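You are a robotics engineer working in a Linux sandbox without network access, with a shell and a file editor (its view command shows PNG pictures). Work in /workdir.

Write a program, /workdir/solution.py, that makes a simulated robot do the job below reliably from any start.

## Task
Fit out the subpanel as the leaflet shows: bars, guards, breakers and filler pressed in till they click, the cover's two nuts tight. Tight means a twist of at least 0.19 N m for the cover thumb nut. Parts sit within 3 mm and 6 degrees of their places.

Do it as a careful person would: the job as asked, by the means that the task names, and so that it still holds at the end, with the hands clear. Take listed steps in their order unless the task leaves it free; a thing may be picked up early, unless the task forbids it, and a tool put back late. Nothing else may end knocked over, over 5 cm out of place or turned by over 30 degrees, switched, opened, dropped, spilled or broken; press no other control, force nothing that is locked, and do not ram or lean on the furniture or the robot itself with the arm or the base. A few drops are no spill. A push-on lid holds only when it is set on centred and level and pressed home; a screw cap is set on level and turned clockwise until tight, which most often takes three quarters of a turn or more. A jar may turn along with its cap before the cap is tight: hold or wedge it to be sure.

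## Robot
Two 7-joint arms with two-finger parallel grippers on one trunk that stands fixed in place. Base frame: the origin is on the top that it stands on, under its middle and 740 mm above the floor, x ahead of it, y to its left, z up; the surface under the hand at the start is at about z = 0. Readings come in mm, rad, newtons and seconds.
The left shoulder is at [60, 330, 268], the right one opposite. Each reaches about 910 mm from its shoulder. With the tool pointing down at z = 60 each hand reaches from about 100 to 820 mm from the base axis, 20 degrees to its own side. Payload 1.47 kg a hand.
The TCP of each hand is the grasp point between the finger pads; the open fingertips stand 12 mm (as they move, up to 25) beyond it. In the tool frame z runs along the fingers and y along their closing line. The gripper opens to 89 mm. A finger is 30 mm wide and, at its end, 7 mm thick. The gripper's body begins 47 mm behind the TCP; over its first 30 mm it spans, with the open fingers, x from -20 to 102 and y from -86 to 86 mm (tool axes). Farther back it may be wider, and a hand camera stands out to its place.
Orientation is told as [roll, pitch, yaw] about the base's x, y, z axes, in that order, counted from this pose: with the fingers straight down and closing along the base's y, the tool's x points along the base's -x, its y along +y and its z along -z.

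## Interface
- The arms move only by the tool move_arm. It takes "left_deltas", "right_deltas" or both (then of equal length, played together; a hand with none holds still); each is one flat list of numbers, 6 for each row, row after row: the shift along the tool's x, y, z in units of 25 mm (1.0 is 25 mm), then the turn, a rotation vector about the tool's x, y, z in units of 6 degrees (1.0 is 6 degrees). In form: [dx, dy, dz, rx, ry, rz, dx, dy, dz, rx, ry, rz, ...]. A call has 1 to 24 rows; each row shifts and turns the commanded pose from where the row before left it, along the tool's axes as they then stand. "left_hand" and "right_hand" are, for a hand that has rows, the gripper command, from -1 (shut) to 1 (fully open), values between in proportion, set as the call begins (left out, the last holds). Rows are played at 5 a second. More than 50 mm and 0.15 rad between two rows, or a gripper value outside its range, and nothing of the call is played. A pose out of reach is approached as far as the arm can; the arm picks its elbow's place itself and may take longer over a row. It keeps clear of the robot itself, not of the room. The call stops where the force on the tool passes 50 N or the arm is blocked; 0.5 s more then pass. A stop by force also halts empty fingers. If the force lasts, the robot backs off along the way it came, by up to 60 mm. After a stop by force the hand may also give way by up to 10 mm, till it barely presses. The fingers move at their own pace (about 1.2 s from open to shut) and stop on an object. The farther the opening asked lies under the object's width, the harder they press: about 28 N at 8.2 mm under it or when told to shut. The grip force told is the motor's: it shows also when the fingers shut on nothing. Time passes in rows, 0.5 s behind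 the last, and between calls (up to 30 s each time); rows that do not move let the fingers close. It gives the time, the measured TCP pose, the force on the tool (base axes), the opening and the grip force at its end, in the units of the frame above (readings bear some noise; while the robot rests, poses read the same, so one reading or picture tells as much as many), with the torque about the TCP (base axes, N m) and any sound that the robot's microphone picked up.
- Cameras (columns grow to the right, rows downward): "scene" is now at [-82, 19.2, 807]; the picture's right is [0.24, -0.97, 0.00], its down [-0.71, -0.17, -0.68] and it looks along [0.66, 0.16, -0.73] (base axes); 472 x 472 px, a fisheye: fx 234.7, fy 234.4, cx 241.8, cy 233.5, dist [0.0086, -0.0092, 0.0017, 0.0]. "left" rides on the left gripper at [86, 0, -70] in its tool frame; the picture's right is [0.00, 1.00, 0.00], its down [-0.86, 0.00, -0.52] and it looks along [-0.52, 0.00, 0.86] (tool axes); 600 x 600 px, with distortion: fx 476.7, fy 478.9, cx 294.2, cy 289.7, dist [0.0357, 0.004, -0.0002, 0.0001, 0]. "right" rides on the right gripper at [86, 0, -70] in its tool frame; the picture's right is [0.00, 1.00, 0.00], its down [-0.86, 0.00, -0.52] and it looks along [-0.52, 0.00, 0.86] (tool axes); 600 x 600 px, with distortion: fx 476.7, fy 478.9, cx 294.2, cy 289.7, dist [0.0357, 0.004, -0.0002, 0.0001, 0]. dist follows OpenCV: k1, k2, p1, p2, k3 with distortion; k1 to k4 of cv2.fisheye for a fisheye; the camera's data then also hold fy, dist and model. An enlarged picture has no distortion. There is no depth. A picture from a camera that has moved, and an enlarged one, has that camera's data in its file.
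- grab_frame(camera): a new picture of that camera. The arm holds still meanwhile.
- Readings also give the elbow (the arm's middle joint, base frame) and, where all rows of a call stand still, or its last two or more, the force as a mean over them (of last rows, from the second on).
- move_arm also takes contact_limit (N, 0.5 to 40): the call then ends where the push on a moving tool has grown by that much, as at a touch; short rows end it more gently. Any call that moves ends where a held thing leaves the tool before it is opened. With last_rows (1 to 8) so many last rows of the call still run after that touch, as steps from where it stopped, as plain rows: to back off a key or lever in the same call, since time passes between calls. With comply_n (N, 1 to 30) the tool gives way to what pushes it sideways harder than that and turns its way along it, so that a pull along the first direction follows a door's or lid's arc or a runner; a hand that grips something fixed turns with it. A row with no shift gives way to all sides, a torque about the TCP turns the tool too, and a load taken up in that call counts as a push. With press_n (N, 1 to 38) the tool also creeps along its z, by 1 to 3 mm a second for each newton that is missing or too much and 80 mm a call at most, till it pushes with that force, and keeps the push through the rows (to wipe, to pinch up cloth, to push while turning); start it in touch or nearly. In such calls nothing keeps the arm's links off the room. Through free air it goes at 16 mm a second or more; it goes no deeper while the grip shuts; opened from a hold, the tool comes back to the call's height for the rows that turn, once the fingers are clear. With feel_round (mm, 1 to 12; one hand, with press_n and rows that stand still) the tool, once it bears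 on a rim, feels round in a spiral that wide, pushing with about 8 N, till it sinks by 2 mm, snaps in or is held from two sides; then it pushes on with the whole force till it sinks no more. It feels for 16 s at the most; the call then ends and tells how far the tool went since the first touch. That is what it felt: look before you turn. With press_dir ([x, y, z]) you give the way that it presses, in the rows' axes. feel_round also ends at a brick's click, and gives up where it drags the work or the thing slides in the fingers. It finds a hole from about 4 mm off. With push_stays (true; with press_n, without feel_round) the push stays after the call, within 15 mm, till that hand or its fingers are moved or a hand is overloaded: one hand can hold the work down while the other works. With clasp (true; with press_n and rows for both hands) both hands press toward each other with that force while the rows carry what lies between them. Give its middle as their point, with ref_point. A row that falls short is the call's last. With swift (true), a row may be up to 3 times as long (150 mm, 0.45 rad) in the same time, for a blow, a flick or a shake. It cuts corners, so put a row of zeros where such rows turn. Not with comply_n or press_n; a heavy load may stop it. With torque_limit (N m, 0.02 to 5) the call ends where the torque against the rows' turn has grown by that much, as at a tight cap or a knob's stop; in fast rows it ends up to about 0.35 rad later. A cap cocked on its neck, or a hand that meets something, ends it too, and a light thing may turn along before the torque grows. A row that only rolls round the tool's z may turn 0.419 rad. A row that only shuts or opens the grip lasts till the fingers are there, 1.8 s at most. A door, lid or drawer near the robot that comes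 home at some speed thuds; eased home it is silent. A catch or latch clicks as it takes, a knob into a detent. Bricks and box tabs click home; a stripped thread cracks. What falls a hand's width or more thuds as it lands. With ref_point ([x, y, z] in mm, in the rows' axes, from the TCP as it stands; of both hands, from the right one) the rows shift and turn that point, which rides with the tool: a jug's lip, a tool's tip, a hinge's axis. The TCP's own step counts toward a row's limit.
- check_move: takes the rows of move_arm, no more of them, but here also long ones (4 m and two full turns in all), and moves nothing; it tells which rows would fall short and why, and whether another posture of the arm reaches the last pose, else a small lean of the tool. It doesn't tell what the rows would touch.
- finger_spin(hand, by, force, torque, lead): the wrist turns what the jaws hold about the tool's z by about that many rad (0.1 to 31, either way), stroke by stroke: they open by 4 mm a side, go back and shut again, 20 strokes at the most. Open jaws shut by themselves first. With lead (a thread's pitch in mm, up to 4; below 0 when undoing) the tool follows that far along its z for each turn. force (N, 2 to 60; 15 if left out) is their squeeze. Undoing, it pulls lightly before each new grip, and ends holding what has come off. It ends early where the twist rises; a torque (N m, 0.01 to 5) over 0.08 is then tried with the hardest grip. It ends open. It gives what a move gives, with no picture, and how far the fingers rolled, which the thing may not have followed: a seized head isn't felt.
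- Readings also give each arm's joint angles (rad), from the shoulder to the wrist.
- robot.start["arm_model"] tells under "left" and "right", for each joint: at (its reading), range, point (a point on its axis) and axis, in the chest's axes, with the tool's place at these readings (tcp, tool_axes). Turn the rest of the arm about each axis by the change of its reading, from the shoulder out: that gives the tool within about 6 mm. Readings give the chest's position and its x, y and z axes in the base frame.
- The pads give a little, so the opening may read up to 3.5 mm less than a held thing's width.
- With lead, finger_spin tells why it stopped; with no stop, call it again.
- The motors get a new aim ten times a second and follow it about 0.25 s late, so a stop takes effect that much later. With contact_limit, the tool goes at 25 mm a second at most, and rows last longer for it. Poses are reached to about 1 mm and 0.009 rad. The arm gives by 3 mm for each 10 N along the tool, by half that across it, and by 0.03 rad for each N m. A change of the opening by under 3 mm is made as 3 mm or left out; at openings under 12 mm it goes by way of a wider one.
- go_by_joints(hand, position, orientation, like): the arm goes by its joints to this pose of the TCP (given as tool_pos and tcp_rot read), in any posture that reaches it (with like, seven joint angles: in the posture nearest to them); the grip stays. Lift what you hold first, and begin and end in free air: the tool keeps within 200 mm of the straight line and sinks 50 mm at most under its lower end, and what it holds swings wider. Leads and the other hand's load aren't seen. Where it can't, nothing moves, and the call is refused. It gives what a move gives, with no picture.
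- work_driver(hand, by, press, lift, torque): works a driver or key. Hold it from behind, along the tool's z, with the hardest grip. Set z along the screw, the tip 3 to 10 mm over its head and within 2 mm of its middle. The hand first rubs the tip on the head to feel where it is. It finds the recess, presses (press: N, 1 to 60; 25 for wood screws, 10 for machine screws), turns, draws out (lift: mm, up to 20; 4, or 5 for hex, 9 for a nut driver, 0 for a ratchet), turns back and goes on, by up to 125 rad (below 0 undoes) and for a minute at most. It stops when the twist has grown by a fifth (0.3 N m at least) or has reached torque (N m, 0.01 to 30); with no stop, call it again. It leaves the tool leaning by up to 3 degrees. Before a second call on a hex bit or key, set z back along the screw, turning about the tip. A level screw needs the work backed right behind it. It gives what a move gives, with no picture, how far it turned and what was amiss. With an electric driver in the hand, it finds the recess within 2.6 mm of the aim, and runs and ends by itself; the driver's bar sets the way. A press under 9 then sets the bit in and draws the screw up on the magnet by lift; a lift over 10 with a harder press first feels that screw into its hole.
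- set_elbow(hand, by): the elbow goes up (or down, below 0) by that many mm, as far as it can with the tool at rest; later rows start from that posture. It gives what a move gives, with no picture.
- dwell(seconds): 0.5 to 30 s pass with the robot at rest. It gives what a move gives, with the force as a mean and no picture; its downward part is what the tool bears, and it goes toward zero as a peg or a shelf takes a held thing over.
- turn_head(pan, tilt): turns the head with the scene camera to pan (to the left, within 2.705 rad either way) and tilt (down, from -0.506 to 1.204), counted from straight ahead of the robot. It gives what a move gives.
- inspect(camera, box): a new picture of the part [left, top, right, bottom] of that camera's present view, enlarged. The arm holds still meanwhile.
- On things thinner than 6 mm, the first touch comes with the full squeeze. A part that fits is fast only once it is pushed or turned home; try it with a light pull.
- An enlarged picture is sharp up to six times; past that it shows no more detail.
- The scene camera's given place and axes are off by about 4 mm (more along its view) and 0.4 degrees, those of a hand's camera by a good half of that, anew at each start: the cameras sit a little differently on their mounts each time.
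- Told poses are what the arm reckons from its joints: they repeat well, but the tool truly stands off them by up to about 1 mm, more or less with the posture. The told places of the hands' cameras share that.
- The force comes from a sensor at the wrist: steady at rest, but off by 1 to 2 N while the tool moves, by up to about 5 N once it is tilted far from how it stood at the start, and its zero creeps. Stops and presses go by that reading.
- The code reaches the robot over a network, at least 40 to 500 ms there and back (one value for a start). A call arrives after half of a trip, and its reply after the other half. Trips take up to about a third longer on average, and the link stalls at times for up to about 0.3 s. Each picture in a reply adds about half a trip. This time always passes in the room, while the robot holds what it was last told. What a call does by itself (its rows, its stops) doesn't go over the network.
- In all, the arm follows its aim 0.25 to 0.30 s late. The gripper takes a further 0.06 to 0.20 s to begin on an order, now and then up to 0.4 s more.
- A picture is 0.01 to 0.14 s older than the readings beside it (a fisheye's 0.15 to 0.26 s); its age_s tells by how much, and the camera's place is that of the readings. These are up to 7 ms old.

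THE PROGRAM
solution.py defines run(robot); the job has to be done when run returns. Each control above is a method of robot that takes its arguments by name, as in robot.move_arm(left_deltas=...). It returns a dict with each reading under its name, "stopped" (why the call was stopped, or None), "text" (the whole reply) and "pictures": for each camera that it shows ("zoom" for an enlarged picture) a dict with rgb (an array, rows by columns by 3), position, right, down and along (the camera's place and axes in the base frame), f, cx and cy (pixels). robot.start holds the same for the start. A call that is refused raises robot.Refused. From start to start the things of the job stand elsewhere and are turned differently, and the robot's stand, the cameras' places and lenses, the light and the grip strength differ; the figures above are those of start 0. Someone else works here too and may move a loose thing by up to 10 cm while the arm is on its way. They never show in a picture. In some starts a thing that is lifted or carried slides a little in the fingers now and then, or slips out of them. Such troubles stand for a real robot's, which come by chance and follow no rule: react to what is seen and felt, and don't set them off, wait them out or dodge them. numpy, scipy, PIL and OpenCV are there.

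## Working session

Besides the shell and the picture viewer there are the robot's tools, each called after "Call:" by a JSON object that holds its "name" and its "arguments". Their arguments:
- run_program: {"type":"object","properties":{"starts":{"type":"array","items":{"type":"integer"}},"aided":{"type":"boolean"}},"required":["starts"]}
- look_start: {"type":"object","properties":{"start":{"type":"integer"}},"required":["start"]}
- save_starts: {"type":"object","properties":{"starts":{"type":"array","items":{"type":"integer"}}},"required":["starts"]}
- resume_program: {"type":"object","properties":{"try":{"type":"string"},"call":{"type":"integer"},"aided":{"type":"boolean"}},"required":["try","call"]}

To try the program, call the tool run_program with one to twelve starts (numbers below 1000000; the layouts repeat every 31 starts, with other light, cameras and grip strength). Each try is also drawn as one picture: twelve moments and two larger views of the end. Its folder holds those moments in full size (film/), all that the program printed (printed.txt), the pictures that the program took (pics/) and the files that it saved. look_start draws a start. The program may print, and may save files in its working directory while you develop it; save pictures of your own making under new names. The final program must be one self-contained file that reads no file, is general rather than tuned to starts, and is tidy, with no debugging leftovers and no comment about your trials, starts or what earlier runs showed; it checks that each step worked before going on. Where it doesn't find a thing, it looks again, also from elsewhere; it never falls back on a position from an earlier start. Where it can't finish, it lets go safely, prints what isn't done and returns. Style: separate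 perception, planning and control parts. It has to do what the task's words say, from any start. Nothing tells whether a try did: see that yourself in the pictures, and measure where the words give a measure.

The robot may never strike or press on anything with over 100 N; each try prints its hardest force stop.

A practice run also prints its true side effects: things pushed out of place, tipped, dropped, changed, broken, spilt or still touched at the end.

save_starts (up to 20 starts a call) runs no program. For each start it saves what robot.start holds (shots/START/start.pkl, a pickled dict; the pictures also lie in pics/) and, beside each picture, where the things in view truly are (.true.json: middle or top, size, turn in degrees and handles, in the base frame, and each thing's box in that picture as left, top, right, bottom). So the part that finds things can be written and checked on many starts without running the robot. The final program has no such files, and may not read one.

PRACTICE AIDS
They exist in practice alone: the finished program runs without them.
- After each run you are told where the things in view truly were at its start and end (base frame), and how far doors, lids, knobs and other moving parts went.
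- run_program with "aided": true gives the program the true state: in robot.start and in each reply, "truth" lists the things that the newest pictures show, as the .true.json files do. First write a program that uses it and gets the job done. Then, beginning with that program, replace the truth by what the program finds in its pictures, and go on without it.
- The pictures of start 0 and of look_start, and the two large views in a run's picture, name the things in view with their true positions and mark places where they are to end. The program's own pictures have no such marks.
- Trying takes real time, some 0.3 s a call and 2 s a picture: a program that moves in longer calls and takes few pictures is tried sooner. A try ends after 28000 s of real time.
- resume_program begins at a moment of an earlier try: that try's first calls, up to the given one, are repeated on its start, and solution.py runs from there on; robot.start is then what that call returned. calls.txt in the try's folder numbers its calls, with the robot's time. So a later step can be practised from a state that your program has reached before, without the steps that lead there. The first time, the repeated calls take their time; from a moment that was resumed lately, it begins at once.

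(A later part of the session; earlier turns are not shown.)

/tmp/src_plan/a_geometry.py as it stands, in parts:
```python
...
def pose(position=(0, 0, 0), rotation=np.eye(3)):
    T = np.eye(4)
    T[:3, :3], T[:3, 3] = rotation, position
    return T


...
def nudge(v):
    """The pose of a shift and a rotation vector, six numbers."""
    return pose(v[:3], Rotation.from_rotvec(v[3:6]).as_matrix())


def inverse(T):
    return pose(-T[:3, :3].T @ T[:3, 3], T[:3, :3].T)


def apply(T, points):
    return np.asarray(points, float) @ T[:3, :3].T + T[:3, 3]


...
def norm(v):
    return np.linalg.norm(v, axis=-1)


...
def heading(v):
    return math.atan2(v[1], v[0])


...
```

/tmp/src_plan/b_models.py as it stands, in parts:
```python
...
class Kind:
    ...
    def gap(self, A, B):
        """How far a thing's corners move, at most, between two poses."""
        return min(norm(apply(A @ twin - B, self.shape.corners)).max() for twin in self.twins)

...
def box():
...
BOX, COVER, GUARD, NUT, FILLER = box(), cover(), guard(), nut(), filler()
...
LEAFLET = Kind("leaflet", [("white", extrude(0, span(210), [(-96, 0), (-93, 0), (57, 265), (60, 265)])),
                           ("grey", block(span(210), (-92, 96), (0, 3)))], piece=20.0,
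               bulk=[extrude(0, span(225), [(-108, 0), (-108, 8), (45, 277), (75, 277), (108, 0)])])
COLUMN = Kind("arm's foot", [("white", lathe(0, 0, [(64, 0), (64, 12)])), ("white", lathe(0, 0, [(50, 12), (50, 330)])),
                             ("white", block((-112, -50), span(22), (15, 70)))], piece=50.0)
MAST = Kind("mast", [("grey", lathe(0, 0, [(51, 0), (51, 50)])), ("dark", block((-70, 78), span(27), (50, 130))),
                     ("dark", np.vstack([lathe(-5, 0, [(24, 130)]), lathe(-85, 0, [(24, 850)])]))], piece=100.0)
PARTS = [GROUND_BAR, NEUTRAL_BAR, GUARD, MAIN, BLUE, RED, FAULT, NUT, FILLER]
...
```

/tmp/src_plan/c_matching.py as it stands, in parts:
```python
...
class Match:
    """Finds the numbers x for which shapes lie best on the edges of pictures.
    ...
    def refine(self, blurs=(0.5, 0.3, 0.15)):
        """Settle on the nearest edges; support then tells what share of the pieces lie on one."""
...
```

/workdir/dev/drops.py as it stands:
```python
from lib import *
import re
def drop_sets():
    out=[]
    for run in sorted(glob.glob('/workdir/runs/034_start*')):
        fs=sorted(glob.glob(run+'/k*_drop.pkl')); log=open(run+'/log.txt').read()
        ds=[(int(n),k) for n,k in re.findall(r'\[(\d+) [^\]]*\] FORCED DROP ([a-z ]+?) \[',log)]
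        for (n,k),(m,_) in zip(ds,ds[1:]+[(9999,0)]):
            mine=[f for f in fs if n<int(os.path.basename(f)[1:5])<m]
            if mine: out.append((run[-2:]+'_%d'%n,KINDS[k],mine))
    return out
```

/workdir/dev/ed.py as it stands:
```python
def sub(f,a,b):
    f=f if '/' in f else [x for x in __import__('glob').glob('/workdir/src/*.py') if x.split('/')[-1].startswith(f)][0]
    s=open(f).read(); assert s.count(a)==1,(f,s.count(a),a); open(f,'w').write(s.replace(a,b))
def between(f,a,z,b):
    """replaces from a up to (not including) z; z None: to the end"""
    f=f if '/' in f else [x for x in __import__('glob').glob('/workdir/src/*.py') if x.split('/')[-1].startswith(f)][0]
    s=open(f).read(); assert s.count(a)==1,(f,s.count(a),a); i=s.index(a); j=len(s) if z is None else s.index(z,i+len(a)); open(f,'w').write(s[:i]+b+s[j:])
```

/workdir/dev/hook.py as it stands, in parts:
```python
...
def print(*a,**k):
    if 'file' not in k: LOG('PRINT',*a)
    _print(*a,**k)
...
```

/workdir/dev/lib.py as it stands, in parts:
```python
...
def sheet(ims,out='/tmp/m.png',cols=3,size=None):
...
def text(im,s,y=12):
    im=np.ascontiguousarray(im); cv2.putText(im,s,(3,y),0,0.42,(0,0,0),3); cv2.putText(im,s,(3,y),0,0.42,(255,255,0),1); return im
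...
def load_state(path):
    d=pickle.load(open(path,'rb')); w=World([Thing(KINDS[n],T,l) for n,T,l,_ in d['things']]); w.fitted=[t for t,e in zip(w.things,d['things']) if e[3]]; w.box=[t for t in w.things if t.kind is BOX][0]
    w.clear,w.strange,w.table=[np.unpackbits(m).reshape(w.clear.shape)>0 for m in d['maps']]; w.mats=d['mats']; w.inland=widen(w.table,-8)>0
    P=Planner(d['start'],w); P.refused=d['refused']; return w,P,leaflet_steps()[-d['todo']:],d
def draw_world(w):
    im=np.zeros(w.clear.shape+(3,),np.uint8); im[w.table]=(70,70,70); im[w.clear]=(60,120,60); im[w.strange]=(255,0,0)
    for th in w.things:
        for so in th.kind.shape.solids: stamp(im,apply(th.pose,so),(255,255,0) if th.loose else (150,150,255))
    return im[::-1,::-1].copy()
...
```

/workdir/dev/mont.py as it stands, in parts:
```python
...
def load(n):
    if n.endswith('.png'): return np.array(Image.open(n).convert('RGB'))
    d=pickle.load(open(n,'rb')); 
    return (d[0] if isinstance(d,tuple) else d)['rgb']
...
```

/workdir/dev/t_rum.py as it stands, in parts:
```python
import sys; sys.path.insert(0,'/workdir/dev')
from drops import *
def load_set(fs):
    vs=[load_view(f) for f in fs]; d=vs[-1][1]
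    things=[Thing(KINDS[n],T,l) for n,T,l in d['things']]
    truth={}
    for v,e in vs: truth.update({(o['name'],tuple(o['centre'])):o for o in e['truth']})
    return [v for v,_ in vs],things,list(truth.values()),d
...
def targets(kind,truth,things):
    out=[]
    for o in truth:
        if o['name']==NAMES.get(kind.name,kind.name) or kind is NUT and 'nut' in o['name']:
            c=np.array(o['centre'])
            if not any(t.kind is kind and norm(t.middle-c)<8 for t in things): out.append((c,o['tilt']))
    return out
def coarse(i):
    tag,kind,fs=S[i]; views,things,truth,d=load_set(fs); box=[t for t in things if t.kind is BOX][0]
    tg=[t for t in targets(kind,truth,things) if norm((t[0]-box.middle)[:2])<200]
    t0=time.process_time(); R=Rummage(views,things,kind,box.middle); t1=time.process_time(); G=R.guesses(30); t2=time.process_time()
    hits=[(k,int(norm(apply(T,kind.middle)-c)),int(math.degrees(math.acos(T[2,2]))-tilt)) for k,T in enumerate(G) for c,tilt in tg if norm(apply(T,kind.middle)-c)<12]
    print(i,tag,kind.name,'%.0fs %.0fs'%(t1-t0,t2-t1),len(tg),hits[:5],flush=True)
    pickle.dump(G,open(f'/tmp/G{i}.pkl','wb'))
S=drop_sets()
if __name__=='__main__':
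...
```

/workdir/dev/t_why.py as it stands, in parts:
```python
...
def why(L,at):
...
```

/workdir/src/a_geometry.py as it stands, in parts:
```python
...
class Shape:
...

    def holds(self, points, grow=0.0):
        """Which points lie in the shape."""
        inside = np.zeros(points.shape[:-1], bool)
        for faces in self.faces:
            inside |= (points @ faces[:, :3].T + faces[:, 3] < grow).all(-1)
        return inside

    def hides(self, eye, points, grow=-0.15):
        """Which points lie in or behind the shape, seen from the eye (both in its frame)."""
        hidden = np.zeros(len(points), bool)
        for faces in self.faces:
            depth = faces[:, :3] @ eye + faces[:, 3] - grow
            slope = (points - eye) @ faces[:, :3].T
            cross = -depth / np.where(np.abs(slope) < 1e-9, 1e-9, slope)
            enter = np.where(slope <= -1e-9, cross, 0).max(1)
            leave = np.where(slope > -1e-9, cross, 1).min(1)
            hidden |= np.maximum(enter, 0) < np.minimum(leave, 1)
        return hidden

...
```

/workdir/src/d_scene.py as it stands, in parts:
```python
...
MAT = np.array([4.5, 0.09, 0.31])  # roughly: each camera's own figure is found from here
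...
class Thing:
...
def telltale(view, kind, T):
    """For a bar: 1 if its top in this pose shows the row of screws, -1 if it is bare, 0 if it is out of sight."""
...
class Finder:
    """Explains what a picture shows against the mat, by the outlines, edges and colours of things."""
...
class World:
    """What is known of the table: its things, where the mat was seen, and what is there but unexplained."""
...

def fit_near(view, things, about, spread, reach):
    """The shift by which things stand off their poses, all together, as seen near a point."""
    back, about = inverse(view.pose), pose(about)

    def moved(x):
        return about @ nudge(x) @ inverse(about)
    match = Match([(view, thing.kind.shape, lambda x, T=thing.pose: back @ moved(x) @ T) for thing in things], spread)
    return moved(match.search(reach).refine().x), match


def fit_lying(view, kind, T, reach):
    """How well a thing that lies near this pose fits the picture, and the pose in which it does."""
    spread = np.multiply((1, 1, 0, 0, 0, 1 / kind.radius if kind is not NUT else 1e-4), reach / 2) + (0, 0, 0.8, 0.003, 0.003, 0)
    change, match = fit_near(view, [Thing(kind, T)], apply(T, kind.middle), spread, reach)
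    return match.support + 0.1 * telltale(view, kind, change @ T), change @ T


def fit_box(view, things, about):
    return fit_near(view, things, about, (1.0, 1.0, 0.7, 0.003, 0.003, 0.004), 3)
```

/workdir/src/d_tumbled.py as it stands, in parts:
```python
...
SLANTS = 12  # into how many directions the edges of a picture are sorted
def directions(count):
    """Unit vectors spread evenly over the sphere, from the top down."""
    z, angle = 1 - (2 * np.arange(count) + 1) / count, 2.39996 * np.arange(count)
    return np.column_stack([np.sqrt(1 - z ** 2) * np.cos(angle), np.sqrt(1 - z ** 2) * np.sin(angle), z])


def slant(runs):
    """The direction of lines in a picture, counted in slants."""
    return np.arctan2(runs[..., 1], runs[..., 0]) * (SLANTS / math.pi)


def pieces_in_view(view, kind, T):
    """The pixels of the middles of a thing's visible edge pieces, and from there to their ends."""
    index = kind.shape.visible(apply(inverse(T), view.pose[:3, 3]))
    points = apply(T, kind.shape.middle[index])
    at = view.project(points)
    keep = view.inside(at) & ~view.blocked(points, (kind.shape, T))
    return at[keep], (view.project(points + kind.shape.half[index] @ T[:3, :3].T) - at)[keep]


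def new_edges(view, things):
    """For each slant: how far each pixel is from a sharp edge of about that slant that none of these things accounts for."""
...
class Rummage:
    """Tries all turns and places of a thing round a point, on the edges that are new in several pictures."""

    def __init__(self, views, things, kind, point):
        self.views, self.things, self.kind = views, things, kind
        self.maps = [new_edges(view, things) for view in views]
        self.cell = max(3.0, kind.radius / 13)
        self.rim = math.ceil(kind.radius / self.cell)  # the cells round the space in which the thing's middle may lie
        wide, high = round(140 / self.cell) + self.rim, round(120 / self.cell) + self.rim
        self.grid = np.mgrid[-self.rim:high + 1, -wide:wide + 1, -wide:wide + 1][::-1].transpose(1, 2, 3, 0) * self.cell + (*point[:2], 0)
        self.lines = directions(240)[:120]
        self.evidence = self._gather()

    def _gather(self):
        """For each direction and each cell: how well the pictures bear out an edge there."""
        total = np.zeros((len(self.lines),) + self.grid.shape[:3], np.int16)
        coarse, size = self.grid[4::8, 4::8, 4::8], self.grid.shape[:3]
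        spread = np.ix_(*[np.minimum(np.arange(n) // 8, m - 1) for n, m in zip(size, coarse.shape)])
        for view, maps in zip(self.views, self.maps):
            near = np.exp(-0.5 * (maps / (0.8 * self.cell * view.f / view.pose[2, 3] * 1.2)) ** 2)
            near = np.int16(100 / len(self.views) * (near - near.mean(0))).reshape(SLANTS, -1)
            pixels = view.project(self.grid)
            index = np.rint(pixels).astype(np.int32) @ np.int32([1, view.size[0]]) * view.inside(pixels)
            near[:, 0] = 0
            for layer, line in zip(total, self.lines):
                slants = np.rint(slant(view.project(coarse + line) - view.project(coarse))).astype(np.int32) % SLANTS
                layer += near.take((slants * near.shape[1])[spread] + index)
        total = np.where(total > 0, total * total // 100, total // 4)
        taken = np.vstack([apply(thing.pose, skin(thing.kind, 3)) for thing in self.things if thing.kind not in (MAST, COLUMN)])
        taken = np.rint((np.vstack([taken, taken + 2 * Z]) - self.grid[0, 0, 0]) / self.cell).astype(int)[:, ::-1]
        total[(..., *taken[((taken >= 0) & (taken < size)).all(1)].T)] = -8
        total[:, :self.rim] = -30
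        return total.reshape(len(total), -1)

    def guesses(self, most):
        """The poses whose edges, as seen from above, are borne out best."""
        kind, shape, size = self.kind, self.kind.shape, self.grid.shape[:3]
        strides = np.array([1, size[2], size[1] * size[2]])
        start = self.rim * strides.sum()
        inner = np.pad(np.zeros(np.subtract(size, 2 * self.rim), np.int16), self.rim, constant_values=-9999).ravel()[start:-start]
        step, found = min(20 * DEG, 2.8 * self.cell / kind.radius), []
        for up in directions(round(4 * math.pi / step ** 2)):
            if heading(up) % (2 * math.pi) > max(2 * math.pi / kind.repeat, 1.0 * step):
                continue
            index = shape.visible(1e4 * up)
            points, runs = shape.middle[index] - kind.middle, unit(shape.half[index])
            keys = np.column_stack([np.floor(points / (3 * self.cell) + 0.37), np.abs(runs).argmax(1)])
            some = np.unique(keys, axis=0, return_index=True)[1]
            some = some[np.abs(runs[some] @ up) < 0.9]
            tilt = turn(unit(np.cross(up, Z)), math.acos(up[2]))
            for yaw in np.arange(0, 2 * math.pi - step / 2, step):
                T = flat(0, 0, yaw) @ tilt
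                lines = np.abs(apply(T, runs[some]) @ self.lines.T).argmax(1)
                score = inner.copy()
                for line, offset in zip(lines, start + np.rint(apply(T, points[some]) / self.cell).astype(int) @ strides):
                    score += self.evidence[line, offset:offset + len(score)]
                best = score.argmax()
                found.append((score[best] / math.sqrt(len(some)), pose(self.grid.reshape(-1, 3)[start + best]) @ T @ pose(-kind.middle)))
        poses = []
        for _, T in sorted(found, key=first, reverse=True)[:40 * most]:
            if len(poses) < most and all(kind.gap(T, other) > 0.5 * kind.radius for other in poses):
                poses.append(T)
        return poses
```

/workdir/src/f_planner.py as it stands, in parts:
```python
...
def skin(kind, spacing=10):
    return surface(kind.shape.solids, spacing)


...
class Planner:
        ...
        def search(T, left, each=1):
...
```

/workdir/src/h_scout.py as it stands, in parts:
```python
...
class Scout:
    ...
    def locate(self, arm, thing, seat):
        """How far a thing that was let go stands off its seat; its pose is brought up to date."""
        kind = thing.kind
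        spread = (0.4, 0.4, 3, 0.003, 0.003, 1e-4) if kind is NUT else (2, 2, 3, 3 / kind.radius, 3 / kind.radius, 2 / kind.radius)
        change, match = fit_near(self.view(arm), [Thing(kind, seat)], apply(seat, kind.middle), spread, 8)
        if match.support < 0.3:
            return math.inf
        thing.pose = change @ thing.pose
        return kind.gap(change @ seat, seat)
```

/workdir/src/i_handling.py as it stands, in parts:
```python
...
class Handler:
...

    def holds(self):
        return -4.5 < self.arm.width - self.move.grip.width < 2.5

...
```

View /tmp/m.png

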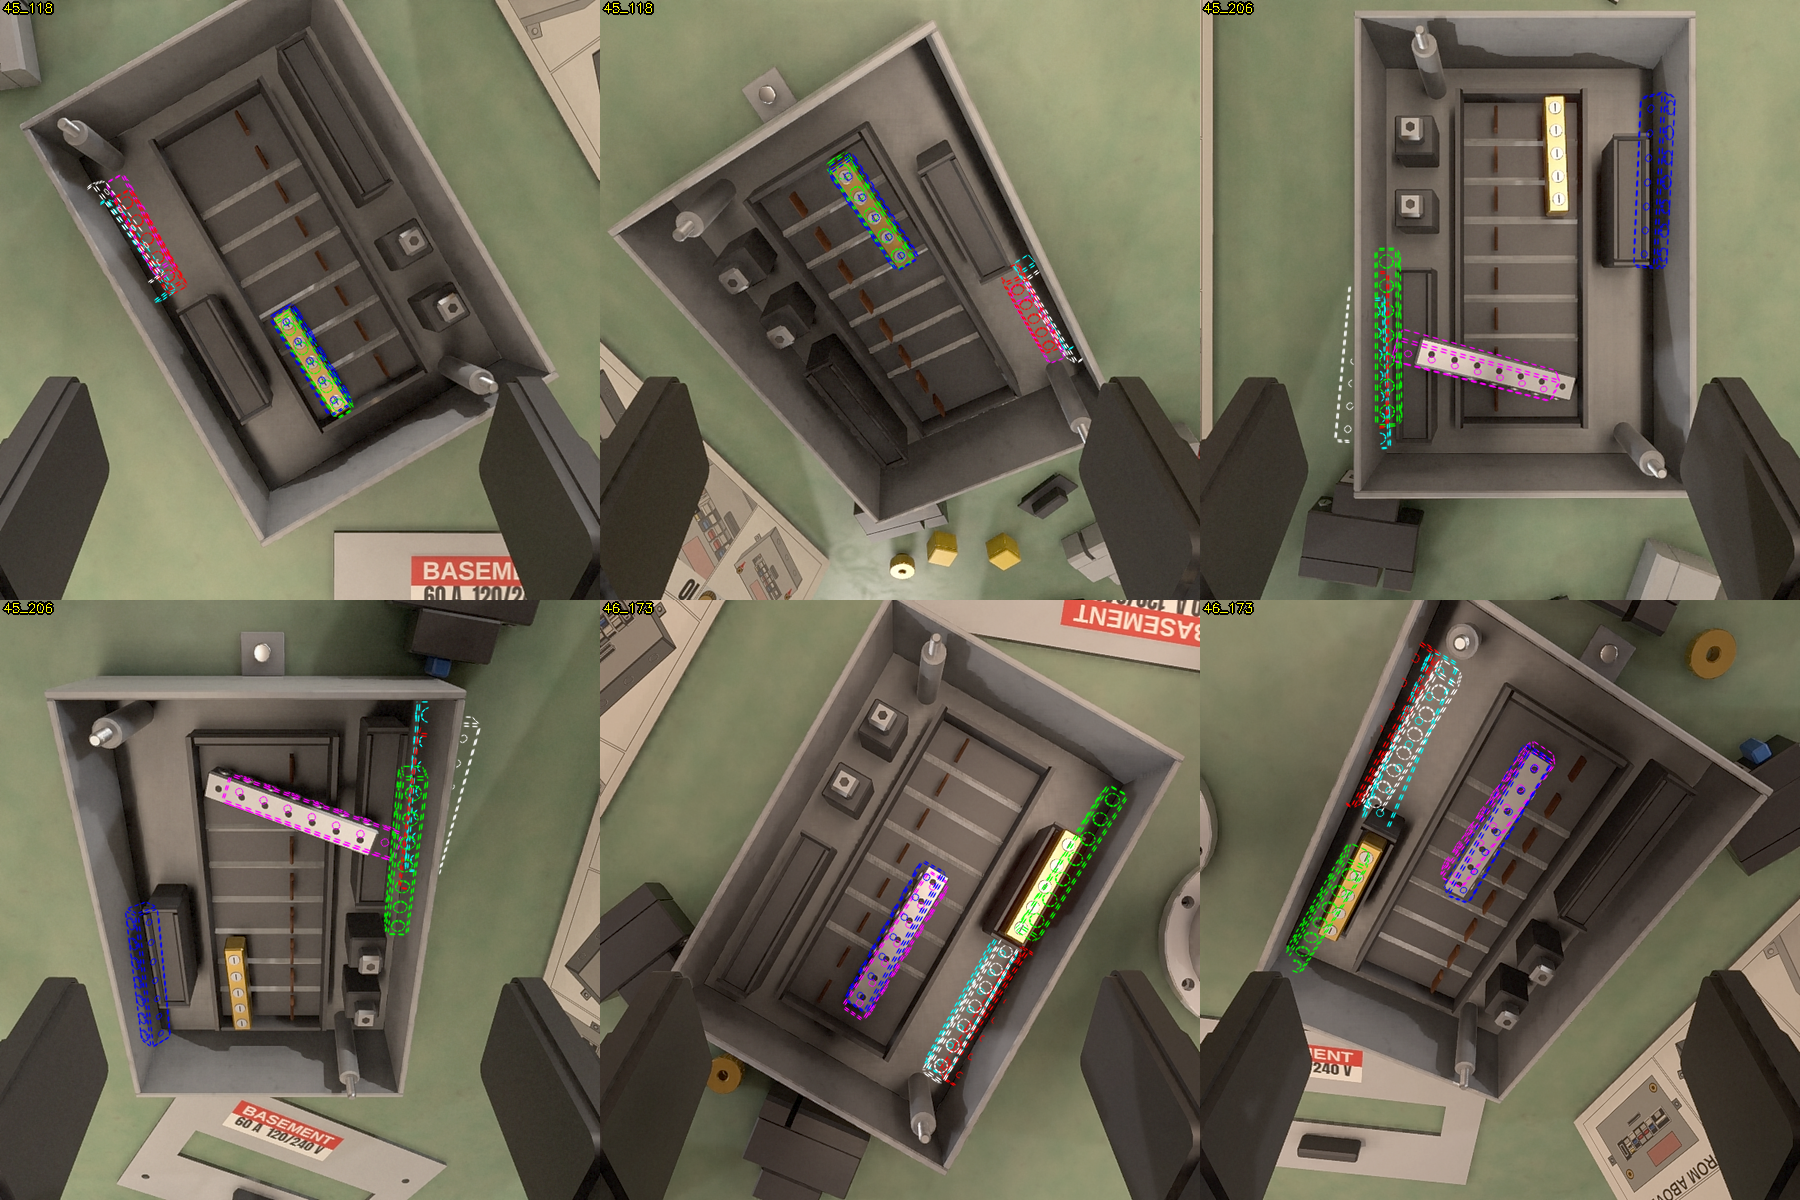

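```bash
cd /workdir; cat > /tmp/e3.py <<'E'
import sys; sys.path.insert(0,'/workdir/dev')
from ed import *
sub('d_tum','''    def __init__(self, views, things, kind, point):
        self.views, self.things, self.kind = views, things, kind
        self.maps = [new_edges(view, things) for view in views]
''','''    def __init__(self, views, world, kind, point):
        self.views, self.kind = views, kind
        self.things = [thing for thing in world.things if thing.kind not in (MAST, COLUMN)]
        self.known = np.vstack([apply(thing.pose, skin(thing.kind, 3)) for thing in self.things])
        self.finders = [Finder(view, world.mats[view.camera]) for view in views]
        self.maps = [new_edges(view, self.things) for view in views]
''')
sub('d_tum','''        self.lines = directions(240)[:120]
        self.evidence = self._gather()
''','''        self.lines = directions(240)[:120]
''')
sub('d_tum','''        taken = np.vstack([apply(thing.pose, skin(thing.kind, 3)) for thing in self.things if thing.kind not in (MAST, COLUMN)])
        taken = np.rint((np.vstack([taken, taken + 2 * Z])''','''        taken = np.rint((np.vstack([self.known, self.known + 2 * Z])''')
sub('d_tum','''kind, shape, size = self.kind, self.kind.shape, self.grid.shape[:3]''','''kind, shape, size, evidence = self.kind, self.kind.shape, self.grid.shape[:3], self._gather()''')
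sub('d_tum','self.evidence[line','evidence[line')
open('/workdir/src/d_tumbled.py','a').write('''
    def unease(self, T):
        """How deep a thing in this pose would stick in others, or how far it would float from them."""
        kind, points = self.kind, apply(T, skin(self.kind, 3))
        near = self.known[norm(self.known - apply(T, kind.middle)) < kind.radius + 10]
        others = [thing for thing in self.things if norm(thing.middle - apply(T, kind.middle)) < kind.radius + thing.kind.radius]
        depths = [thing.kind.shape.depth(apply(inverse(thing.pose), points)).max() for thing in others]
        return abs(max(-points[:, 2].min(), kind.shape.depth(apply(inverse(T), near)).max(initial=-10), *depths))

    def rate(self, T, reach):
        """Fits the thing near this pose; gives (merit, pose)."""
        kind = self.kind
        change, match = fit_near(self.views, [Thing(kind, T)], apply(T, kind.middle), np.repeat((0.6 * reach, 0.8 * reach / kind.radius), 3), reach)
        T, novel = change @ T, []
        for view, maps in zip(self.views, self.maps):
            at, run = pieces_in_view(view, kind, T)
            novel += list(maps[(np.rint(slant(run)).astype(int) % SLANTS, *np.rint(at).astype(int).T[::-1])] < 1.5)
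        discord = np.median([finder.discord(kind, T) for finder in self.finders])
        screws = np.mean([telltale(view, kind, T) for view in self.views])
        self.last=(match.support, sum(novel) / (len(novel) + 20),discord,screws,self.unease(T),match.seen)
        return match.support + sum(novel) / (len(novel) + 20) - 0.02 * discord + 0.1 * screws - 0.05 * max(0, self.unease(T) - 1.5), T
''')
sub('a_','''    def hides(self''','''    def depth(self, points):
        """About how deep each point lies in the shape; below 0, how far outside."""
        return -np.min([(points @ faces[:, :3].T + faces[:, 3]).max(-1) for faces in self.faces], 0)

    def hides(self''')
between('a_','    def holds(self','    def depth(','''    def holds(self, points, grow=0.0):
        """Which points lie in the shape."""
        return self.depth(points) > -grow

''')
between('d_scene','def fit_near(','def fit_lying(','''def fit_near(views, things, about, spread, reach):
    """The shift by which things stand off their poses, all together, as seen near a point."""
    about = pose(about)

    def moved(x):
        return about @ nudge(x) @ inverse(about)
    match = Match([(view, thing.kind.shape, lambda x, back=inverse(view.pose), T=thing.pose: back @ moved(x) @ T)
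                   for view in views for thing in things], spread)
    return moved(match.search(reach).refine().x), match


''')
sub('d_scene','fit_near(view, [Thing','fit_near([view], [Thing')
sub('d_scene','return fit_near(view, things','return fit_near([view], things')
sub('h_','fit_near(self.view(arm), [','fit_near([self.view(arm)], [')
sub('/workdir/dev/t_rum.py','Rummage(views,things,kind,box.middle)','Rummage(views,world_of(things,views),kind,box.middle)')
sub('/workdir/dev/t_rum.py','S=drop_sets()','''def world_of(things,views):
    w=World(things); w.mats={v.camera:Finder(v,MAT).mat for v in views}; return w
def fine(i):
    tag,kind,fs=S[i]; views,things,truth,d=load_set(fs); box=[t for t in things if t.kind is BOX][0]
    tg=[t for t in targets(kind,truth,things) if norm((t[0]-box.middle)[:2])<200]
    R=Rummage(views,world_of(things,views),kind,box.middle); G=pickle.load(open(f'/tmp/G{i}.pkl','rb')); t0=time.process_time(); out=[]
    for k,T in enumerate(G[:12]):
        m,T=R.rate(T,2*R.cell); e=min([(round(norm(apply(T,kind.middle)-c),1),int(math.degrees(math.acos(T[2,2]))-tilt)) for c,tilt in tg],default=None); out.append((m,k,e,np.array(R.last)))
    print(i,tag,kind.name,'%.0fs'%(time.process_time()-t0))
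    for o in sorted(out,key=first,reverse=True)[:5]: print('    %.2f'%o[0],o[1],'%.1f %d'%(o[2] or (99,0)),o[3],flush=True)
S=drop_sets()''')
E
python3 /tmp/e3.py; export OMP_NUM_THREADS=1 OPENBLAS_NUM_THREADS=1; timeout 570 python3 dev/t_rum.py fine 0 1 3 4 6 7 9 11 13 14 16 18 19 20 22 24; cat /tmp/plan1.txt | cut -c1-250
```

```text
0 45_118 ground bar 5s
    1.22 2 1.5 0 [  0.68   0.47   1.95   1.     0.36 475.2 ]
    0.72 4 1.4 73 [  0.49   0.32   3.19  -0.2    1.43 419.83]
    0.54 8 4.9 127 [  0.48   0.4   10.09   0.     4.28 352.72]
    0.10 0 137.5 176 [  0.32   0.22  14.     0.     4.73 151.09]
    0.05 11 125.5 167 [  0.21   0.12  14.     0.     0.1  320.12]
1 45_206 neutral bar 6s
    1.11 1 14.5 0 [  0.54   0.51   0.68   0.8    0.29 518.05]
    1.07 6 0.8 8 [  0.61   0.54   0.78  -0.69   0.32 524.79]
    0.35 9 107.2 31 [  0.33   0.06   0.     0.     2.27 135.19]
    0.29 5 93.7 0 [  0.28   0.04   0.    -0.2    0.63 148.  ]
    0.19 3 77.1 77 [ 0.51  0.04 10.15  0.    4.66 58.71]
3 46_173 neutral bar 8s
    1.27 4 3.8 0 [  0.59   0.67   1.36   0.4    0.99 542.7 ]
    1.03 1 3.6 0 [  0.56   0.58   1.73  -0.8    1.03 536.97]
    0.35 0 71.0 2 [  0.22   0.25   1.51  -0.8    0.65 490.11]
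    0.32 8 68.8 44 [  0.17   0.2    1.91   0.     1.83 352.35]
    0.32 7 68.1 70 [  0.17   0.18   1.5    0.     0.25 418.  ]
4 46_198 guard 4s
    1.17 3 4.0 0 [  0.61   0.57   0.55   0.     0.79 187.4 ]
    1.17 6 4.0 0 [  0.61   0.58   1.11   0.     1.19 186.37]
    0.91 2 3.2 -3 [  0.48   0.44   0.78   0.     0.96 189.68]
    0.90 8 2.8 1 [  0.46   0.47   1.16   0.     0.19 198.32]
    0.90 11 3.2 -3 [  0.48   0.45   1.25   0.     0.92 189.85]
6 47_402 guard 3s
    1.03 2 0.7 0 [  0.61   0.55   6.41   0.     0.13 133.54]
    1.03 3 0.8 0 [  0.61   0.54   6.37   0.     0.06 133.54]
    1.02 9 0.8 0 [  0.61   0.54   6.33   0.     0.09 133.5 ]
    0.86 6 5.4 -74 [  0.51   0.53   7.55   0.     1.95 124.02]
    0.82 1 5.5 -83 [  0.55   0.5   10.17   0.     1.96 137.93]
7 47_453 main breaker 8s
    1.24 1 0.8 0 [  0.63   0.67   3.     0.     0.76 821.15]
    0.82 6 0.8 0 [  0.56   0.55  14.55   0.     0.76 819.8 ]
    0.82 4 0.8 0 [  0.56   0.55  14.65   0.     0.75 819.78]
    0.09 7 17.6 -84 [  0.21   0.18  15.02   0.     0.34 999.17]
    0.04 9 15.8 4 [  0.24   0.17  14.63   0.     2.93 946.39]
9 48_562 blue breaker 6s
    1.15 0 1.3 0 [  0.63   0.59   3.33   0.     0.34 818.81]
    1.15 4 1.3 0 [  0.63   0.59   3.39   0.     0.31 818.56]
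    0.90 1 1.3 0 [  0.58   0.52  10.28   0.     0.37 819.32]
    0.88 5 1.3 0 [  0.58   0.52  10.75   0.     0.47 829.27]
    0.32 11 15.7 -10 [  0.34   0.3   15.72   0.     0.49 837.55]
11 49_379 blue breaker 7s
    1.16 1 1.3 0 [  0.58   0.62   2.25   0.     0.01 806.04]
    0.89 0 1.3 0 [  0.54   0.57  10.91   0.     0.04 806.75]
    0.39 9 15.1 18 [  0.39   0.39   1.41   0.     8.67 741.71]
    0.36 6 15.2 18 [  0.39   0.39   2.01   0.     8.94 736.44]
    0.08 2 25.0 69 [  0.29   0.25   1.93   0.     9.98 558.06]
13 49_474 red breaker 9s
    0.71 10 72.2 44 [  0.56   0.55  20.     0.     0.64 821.86]
    0.71 0 72.3 44 [  0.56   0.54  20.     0.     0.67 821.88]
    0.66 3 1.4 0 [  0.43   0.42   9.3    0.     1.18 700.79]
    0.61 1 72.3 44 [  0.53   0.48  20.     0.     0.89 831.11]
    0.61 6 72.3 44 [  0.53   0.48  20.     0.     0.86 831.08]
14 50_631 red breaker 8s
    0.68 1 1.5 0 [  0.41   0.46   9.8    0.     0.35 565.98]
    0.68 0 1.5 0 [  0.44   0.49  12.76   0.     0.13 566.55]
    0.57 7 2.9 0 [  0.42   0.42  13.15   0.     1.5  596.38]
    0.36 6 9.1 91 [  0.32   0.25   5.36   0.     3.44 540.05]
    0.32 8 16.0 104 [  0.3    0.14   5.12   0.     1.87 559.48]
16 50_734 ground fault breaker 10s
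    0.84 2 1.1 0 [  0.5    0.53   9.59   0.     1.36 650.23]
    0.80 4 95.7 -47 [  0.56   0.59  17.86   0.     0.18 860.95]
    0.80 1 95.7 -47 [  0.56   0.59  17.83   0.     0.18 860.94]
    0.70 0 1.2 0 [  0.44   0.48  10.94   0.     1.46 657.96]
    0.68 3 95.7 -47 [  0.52   0.51  17.22   0.     0.15 855.72]
18 56_655 cover 16s
    1.33 0 16.9 179 [  0.67   0.72   1.63   0.     1.96 950.6 ]
    1.31 5 16.9 179 [  0.67   0.72   2.7    0.     1.96 950.57]
    1.24 3 1.2 0 [   0.66    0.69    3.79    0.      1.99 1195.09]
    0.96 2 17.2 179 [  0.51   0.5    1.35   0.     1.89 977.55]
    0.91 4 1.2 0 [   0.56    0.54    8.29    0.      1.99 1199.72]
19 66_754 nut 2s
    1.14 3 99.0 0 [ 0.71  0.54  0.    0.    3.71 11.3 ]
    1.04 2 99.0 0 [0.83 0.33 0.   0.   4.02 4.53]
    0.96 0 99.0 0 [0.77 0.33 0.   0.   4.48 4.61]
    0.84 1 99.0 0 [ 0.64  0.34  0.    0.    4.38 11.54]
    0.72 6 99.0 0 [ 0.45  0.43  0.    0.    4.74 61.73]
20 66_783 filler 4s
    1.09 4 1.2 0 [  0.49   0.62   1.6    0.     1.53 301.19]
    1.08 0 1.4 1 [  0.5    0.63   1.69   0.     1.85 301.47]
    0.96 5 103.4 -23 [  0.5    0.52   0.     0.     2.92 238.03]
    0.75 9 95.2 144 [ 0.42  0.4   0.    0.    2.95 72.  ]
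    0.68 11 95.8 6 [  0.48   0.37   0.     0.     4.7  141.6 ]
22 72_940 nut 3s
    1.42 0 0.8 0 [  0.68   0.76   0.64   0.     0.56 106.86]
    1.04 11 70.4 78 [0.76 0.42 0.   0.   4.39 9.11]
    1.02 7 63.8 114 [ 0.56  0.6   0.    0.    4.19 39.96]
    0.92 8 51.0 123 [ 0.61  0.45  0.    0.    4.43 16.52]
    0.84 6 2.0 43 [  0.43   0.44   0.62   0.     1.82 104.12]
24 72_991 filler 4s
    0.94 4 2.2 0 [  0.5    0.5    3.4    0.     1.22 249.68]
    0.85 3 2.3 0 [  0.48   0.44   3.59   0.     0.12 241.81]
    0.60 0 2.2 -106 [  0.38   0.3    3.72   0.     1.65 271.13]
    0.54 11 5.6 -29 [  0.33   0.3    3.64   0.     1.94 259.82]
    0.48 8 7.1 30 [  0.41   0.31   3.85   0.     4.73 229.67]
0 ground[2:-7>83/w16 ^0:52>-38/w13 F]11s neutral[2:-15>75/w16 ^F] guard[^0:7>7/w22 F] main[1:0>0/w72 0:-23>67/w72 F]17s red[^0:52>-38/w72 F] moves 26 63s
1 ground[2:-7>83/w16 0:-30>60/w13 F^]16s neutral[2:-7>83/w16 2:60>60/w13 F]14s main[4:-30>60/w73 0:-38>52/w50 F]9s red[^0:52>-38/w72 F] nut[^F] filler[^0:-7>-7/w24 F] moves 25 64s
2 no ground bar guard[RF] guard[1:7>7/w22 0:-30>60/w22 F] main[1:7>7/w72 ^0:52>-38/w72 F]9s red[1:7>7/w42 0:-23>67/w72 F]9s red[^0:-7>83/w42 F] no ground fault breaker in bay 7 cover[RF] no near nut moves 22 49s
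3 ground[1:-0>-0/w16 2:-7>83/w16 0:60>-30/w13 F]23s neutral[2:-7>83/w16 2:45>45/w13 F]14s blue[1:-30>-30/w72 R0:-23>67/w72 F]11s red[1:0>0/w72 0:-23>67/w72 F] nut[^F] nut[RF] moves 27 83s
4 ground[2:-7>83/w16 0:60>-30/w13 F^]16s neutral[FAIL(603,647 r3)] cover[F^] moves 21 47s
5 ground[2:45>-45/w16 ^0:52>-38/w13 F]13s neutral[2:-7>83/w16 ^0:68>-22/w13 F]14s guard[^0:0>0/w22 F] blue[FAIL(458,340 r1)] blue[^0:52>-38/w72 F] red[1:38>38/w72 0:-23>67/w72 F]8s nut[F^] moves 24 65s
6 ground[2:-7>83/w16 ^0:52>-38/w13 F^]12s neutral[2:-7>83/w16 2:60>60/w13 F]11s main[^0:52>-38/w72 F] red[1:-0>-0/w72 0:-23>67/w72 F] red[^0:-0>90/w42 F] ground[1:-0>-0/w72 0:-23>67/w72 F]8s cover[F^] moves 26 63s
7 ground[R2:-22>68/w16 0:-45>45/w13 F]12s blue[1:0>0/w72 0:-0>90/w42 F]20s ground[1:7>7/w72 0:-23>67/w72 F]8s nut[^F] filler[RF] moves 27 81s
8 ground[2:-7>83/w16 0:-30>60/w13 F]15s neutral[2:-38>52/w16 RF] main[1:7>7/w72 0:-38>52/w72 F]11s blue[R0:-23>67/w72 RF] red[1:-38>-38/w72 ^0:-38>52/w72 F]11s ground[1:-7>-7/w72 0:52>-38/w72 F]13s moves 26 75s
9 ground[2:-7>83/w16 0:-30>60/w13 F^]19s nut[^F] moves 24 60s
10 ground[^2:-0>90/w16 0:60>-30/w13 F^]11s red[1:0>0/w72 0:-23>67/w72 F]14s red[^0:-0>90/w42 F] no ground fault breaker in bay 7 moves 22 61s
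11 ground[2:-7>83/w16 ^0:52>-38/w13 F]16s neutral[2:-15>75/w16 F]8s main[3:-30>60/w73 0:-23>67/w50 F]9s red[^0:52>-38/w72 F] ground[FAIL(475,323 r1)] nut[^F] nut[F^] moves 23 58s
12 ground[2:-7>83/w16 0:-30>60/w13 F]12s neutral[2:-7>83/w16 2:60>60/w16 F]19s main[4:52>-38/w73 0:52>-38/w50 F]9s ground[1:-0>-0/w72 0:-23>67/w72 F] nut[F^] filler[^0:0>0/w12 F] moves 28 75s
13 ground[2:-7>83/w16 0:60>-30/w13 F]12s neutral[2:30>-60/w16 2:52>52/w16 RF]9s main[^0:52>-38/w72 F] red[^0:-7>83/w42 F] ground[^0:-30>60/w72 F] nut[RF] filler[^F] moves 23 60s
14 ground[2:-7>83/w16 ^0:52>-38/w13 F]19s no neutral bar blue[1:0>0/w72 0:-23>67/w72 F]13s red[^0:-0>90/w42 F] ground[^0:-30>60/w72 F] nut[^F^] moves 22 65s
15 ground[2:45>-45/w16 0:-30>60/w13 F^]13s blue[1:7>7/w72 0:-23>67/w72 F] red[1:-0>-0/w72 0:-0>90/w42 F]13s cover[F^] moves 25 66s
16 ground[R2:-7>83/w16 0:75>-15/w13 F]18s neutral[2:-7>83/w16 RF] blue[^0:-38>52/w72 F] ground[1:-30>-30/w72 0:-30>60/w72 F]14s nut[RF] moves 26 78s
```

```bash
cd /workdir; cat > /tmp/e3.py <<'E'
import sys; sys.path.insert(0,'/workdir/dev')
from ed import *
between('d_tum','''        self.last=''',None,'''        self.last=(match.support, sum(novel) / (len(novel) + 20),discord,screws,self.unease(T),match.seen)
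        fit = match.support * match.seen / (match.seen + 30) + sum(novel) / (len(novel) + 30)
        return fit - 0.02 * discord + 0.1 * screws - 0.15 * max(0, self.unease(T) - 1.5 - kind.radius / 100), T

    def best(self, G=None):
        """(merit, pose) for the likeliest way in which the thing lies."""
        rated = sorted((self.rate(T, 2 * self.cell) for T in G or self.guesses(16)), key=first, reverse=True)
        best = rated[0]
        for start in (rated[0], next((entry for entry in rated if self.kind.gap(entry[1], rated[0][1]) > self.kind.radius), None), None):
            T = (start or best)[1]
            best = max([best] + [self.rate(T @ alias, 4) for alias in lookalikes(self.kind)], key=first)
        return best
''')
sub('d_tum','''def pieces_in_view(''','''def lookalikes(kind):
    """The turns and slides after which a thing takes up about the same room, none among them."""
    size, found = kind.shape.high - kind.shape.low, []
    for R in Rotation.create_group("O").as_matrix():
        T = pose(kind.middle, R) @ pose(-kind.middle)
        if np.allclose(np.abs(R) @ size, size, rtol=0.32) and all(kind.gap(T, other) > 2 for other in found):
            found.append(T)
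    return [T for T in found if kind is not COVER or T[2, 2] > 0] + kind.slides


def pieces_in_view(''')
sub('d_tum','''            if heading(up) % (2 * math.pi) > max(2 * math.pi / kind.repeat, 1.0 * step):''','''            if heading(up) % (2 * math.pi) > max(2 * math.pi / kind.repeat, 2 * step) or kind is COVER and up[2] < 0.8:''')
sub('/workdir/dev/t_rum.py','S=drop_sets()','''def full(i,cached=False):
    tag,kind,fs=S[i]; views,things,truth,d=load_set(fs); box=[t for t in things if t.kind is BOX][0]
    tg=[t for t in targets(kind,truth,things) if norm((t[0]-box.middle)[:2])<200]; t0=time.process_time()
    R=Rummage(views,world_of(things,views),kind,box.middle)
    G=pickle.load(open(f'/tmp/G{i}.pkl','rb'))[:16] if cached else R.guesses(16); pickle.dump(G,open(f'/tmp/G{i}.pkl','wb'))
    m,T=R.best(G); R.rate(T,1); pickle.dump((m,T),open(f'/tmp/B{i}.pkl','wb'))
    e=min([(round(norm(apply(T,kind.middle)-c),1),int(math.degrees(math.acos(T[2,2]))-tilt)) for c,tilt in tg],default=None)
    print(i,tag,kind.name,'%.0fs merit %.2f'%(time.process_time()-t0,m),'%.1f %d'%(e or (99,0)),np.array(R.last),flush=True)
def again(i): full(i,True)
S=drop_sets()''')
E
python3 /tmp/e3.py; export OMP_NUM_THREADS=1 OPENBLAS_NUM_THREADS=1; (python3 dev/t_rum.py full $(seq 0 24) > /tmp/rum.txt 2>&1 &) ; python3 - <<'E'
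import sys; sys.path.insert(0,'dev')
from lib import *
print([(k.name,len(lookalikes(k))) for k in PARTS+[COVER]])
ims=[]
for L in (4,5,11):
    w,P,steps,_=load_state(f'states/L{L}.pkl'); im=draw_world(w); ims.append(text(im[30:450,30:650],str(L)))
    print(L,[(t.kind.name,t.middle,round(math.degrees(heading(t.pose[:,0])))) for t in w.things if t.kind in (BOX,LEAFLET)])
sheet(ims,'/tmp/m.png',3,620)
E
cat dev/t_why.py; tail -n +18 /tmp/plan1.txt | cut -c1-250
```

```text
[('ground bar', 6), ('neutral bar', 6), ('guard', 6), ('main breaker', 8), ('blue breaker', 8), ('red breaker', 8), ('ground fault breaker', 8), ('nut', 2), ('filler', 2), ('cover', 2)]
4 [('box', array([279.72, 410.07,  41.5 ]), -90), ('leaflet', array([582.04, 409.24, 132.5 ]), -90)]
5 [('box', array([329.15, 259.68,  41.5 ]), -90), ('leaflet', array([633.63, 280.98, 132.5 ]), -90)]
11 [('box', array([329.69, 259.98,  41.5 ]), -90), ('leaflet', array([630.31, 292.19, 132.5 ]), -90)]
import sys; sys.path.insert(0,'/workdir/dev')
from lib import *
def setup(L,at):
    w,P,steps,_=load_state(f'states/L{L}.pkl' if str(L).isdigit() else L); th=min([t for t in w.things if t.loose],key=lambda t:norm(t.middle[:2]-at))
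    for st in steps:
        if st.kind is th.kind: break
        c=w.of_kind(st.kind)
        if c: c[0].pose=w.box.pose@st.seat; c[0].loose=False
    return w,P,th,st
def why(L,at):
    w,P,th,st=setup(L,at); kind,T=th.kind,th.pose
    R=Relief(w,th); tools,widths,firm,fam=all_grips(kind); a=T[2]@tools
    keep=np.nonzero((a[:,2]<0.01)&(np.abs(a[:,1])<0.1))[0]; keep=keep[lowest_point(T,tools[keep],widths[keep])>2.5]
    print(L,kind.name,th.middle,'rest',kind.rest_of(T),'r foot %.0f'%norm(th.middle[:2]-(60,330)),'in box frame',apply(inverse(w.box.pose),th.middle)); out={}
    for n in np.unique(fam[keep]):
        k=keep[fam[keep]==n]; k=k[np.unique(np.floor(tools[k,:3,3]/5),axis=0,return_index=True)[1]]; wd=float(widths[k[0]]); G=T@tools[k].astype(float); op=min(89,wd+8)
        ok=R.admits(G,(wd,op),2); c='.'
        if ok.any():
            G=G[ok][np.argsort(-firm[k][ok])]; G[:,:3,:3]=Rotation.from_matrix(G[:,:3,:3]).as_matrix(); t=P.off_trunks(G,op)>0; c='k' if t.any() else 't'; G=G[t]; G=G[::1+len(G)//6]
            if len(G): l,r=[np.isfinite(P.reach(s,G,R,op)[1]).any() for s in ('left','right')]; c='B' if l and r else 'L' if l else 'R' if r else c
        g=T@tools[k[0]]; out.setdefault((wd,round(heading(g[:3,1])/DEG)),{})[round(lean(g)/7.5)]=c
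    for key,v in sorted(out.items()):
        s=''.join(v.get(i,' ') for i in range(-12,13))
        print('   w%.0f y%4d'%key,s[:12]+'|'+s[12]+'|'+s[13:])
    for n,r in enumerate(kind.rests): print('  rest',n,[(s,round(lean(T@g.tool)),g.width) for c,s,g,o in P.pickable(kind,T,r,R)][:6])
if __name__=='__main__':
    for a in sys.argv[1:]:
        s,x,y=a.split(','); why(s,np.array([float(x),float(y)]))
17 ground[2:-7>83/w16 0:-30>60/w13 F]17s neutral[2:-7>83/w16 RF] guard[^F] blue[1:0>0/w72 0:-23>67/w72 F]19s red[^0:-23>67/w72 F] cover[RF] filler[RF] moves 24 78s
```

View /tmp/m.png

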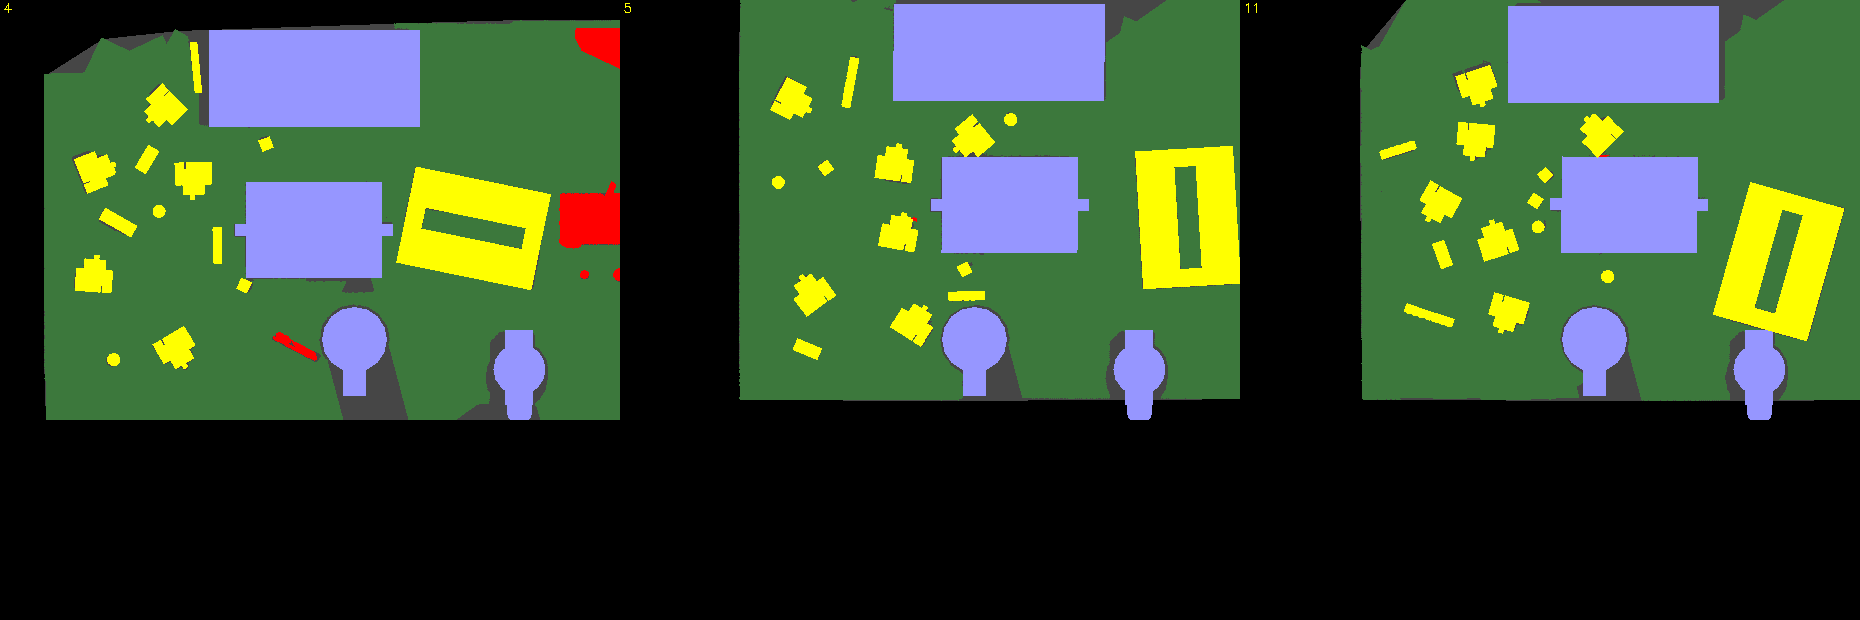

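```bash
cd /workdir; export OMP_NUM_THREADS=1 OPENBLAS_NUM_THREADS=1; sed -i 's/P.pickable(kind,T,r,R)/P.pickable(kind,T,r,R,P.arms)/' dev/t_why.py; python3 dev/t_why.py 5,458,340 11,475,323; python3 - <<'E'
import sys; sys.path.insert(0,'dev')
import lib
from t_why import *
print('NO MARGIN')
LEAFLET.bulk=LEAFLET.shape.solids
why(5,np.array([458,340.])); why(11,np.array([475,323.]))
E
cat /tmp/rum.txt
```

```text
5 blue breaker [458.2  340.24  12.  ] rest 1 r foot 398 in box frame [-81.14 128.68  12.  ]
   w42 y-141       ......|.|.........   
   w42 y  39       ......|.|......      
   w44 y -51         ....|.|....  ...   
   w44 y 129         ....|.|....  ...   
   w64 y -51        .....|.|.........   
   w64 y 129        .....|.|.......     
   w72 y-141        .....|.|.........   
   w72 y  39        .....|.|.........   
   w73 y -51        .....|.|.........   
   w73 y 129        .....|.|.L.......   
  rest 0 []
  rest 1 []
  rest 2 []
  rest 3 []
  rest 4 []
11 ground fault breaker [475.73 323.74  12.  ] rest 1 r foot 416 in box frame [-64.13 145.87  12.  ]
   w42 y -45       ......|.|..BB..      
   w42 y 135       ....L.|.|.........   
   w44 y-135         ....|.|....  ...   
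   w44 y  45         ....|.|....  ...   
   w64 y-135        .....|.|.........   
   w64 y  45        .....|.|.......     
   w72 y -45        .....|.|.........   
   w72 y 135        .....|.|.L.......   
   w73 y-135        .....|.|.........   
   w73 y  45        .....|.|.........   
  rest 0 []
  rest 1 []
  rest 2 []
  rest 3 []
  rest 4 []
NO MARGIN
5 blue breaker [458.2  340.24  12.  ] rest 1 r foot 398 in box frame [-81.14 128.68  12.  ]
   w42 y-141       ......|.|.........   
   w42 y  39       ......|.|......      
   w44 y -51         ....|.|LLB.  ...   
   w44 y 129         ..LL|L|LL..  ...   
   w64 y -51        .....|.|.........   
   w64 y 129        .....|.|.......     
   w72 y-141        ....L|L|.........   
   w72 y  39        .....|L|LLLL.....   
   w73 y -51        .....|.|.........   
   w73 y 129        .....|.|.LL......   
  rest 0 []
  rest 1 [('left', 0, 44.0), ('left', 23, 72.0), ('left', 15, 72.0), ('left', 30, 72.0), ('left', -7, 44.0), ('left', 7, 72.0)]
  rest 2 []
  rest 3 []
  rest 4 []
11 ground fault breaker [475.73 323.74  12.  ] rest 1 r foot 416 in box frame [-64.13 145.87  12.  ]
   w42 y -45       ......|.|LLBB..      
   w42 y 135       ....LL|L|LL.......   
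   w44 y-135         ....|.|LLL.  ...   
   w44 y  45         ...L|L|L...  ...   
   w64 y-135        .....|.|.........   
   w64 y  45        .....|.|.......     
   w72 y -45        .....|L|.........   
   w72 y 135        .....|L|LLLL.....   
   w73 y-135        .....|.|.........   
   w73 y  45        .....|L|LLL......   
  rest 0 []
  rest 1 [('left', 23, 72.0), ('left', 7, 42.0), ('left', -7, 42.0), ('left', 15, 72.0), ('left', 15, 42.0), ('left', 0, 42.0)]
  rest 2 []
  rest 3 []
  rest 4 []
```

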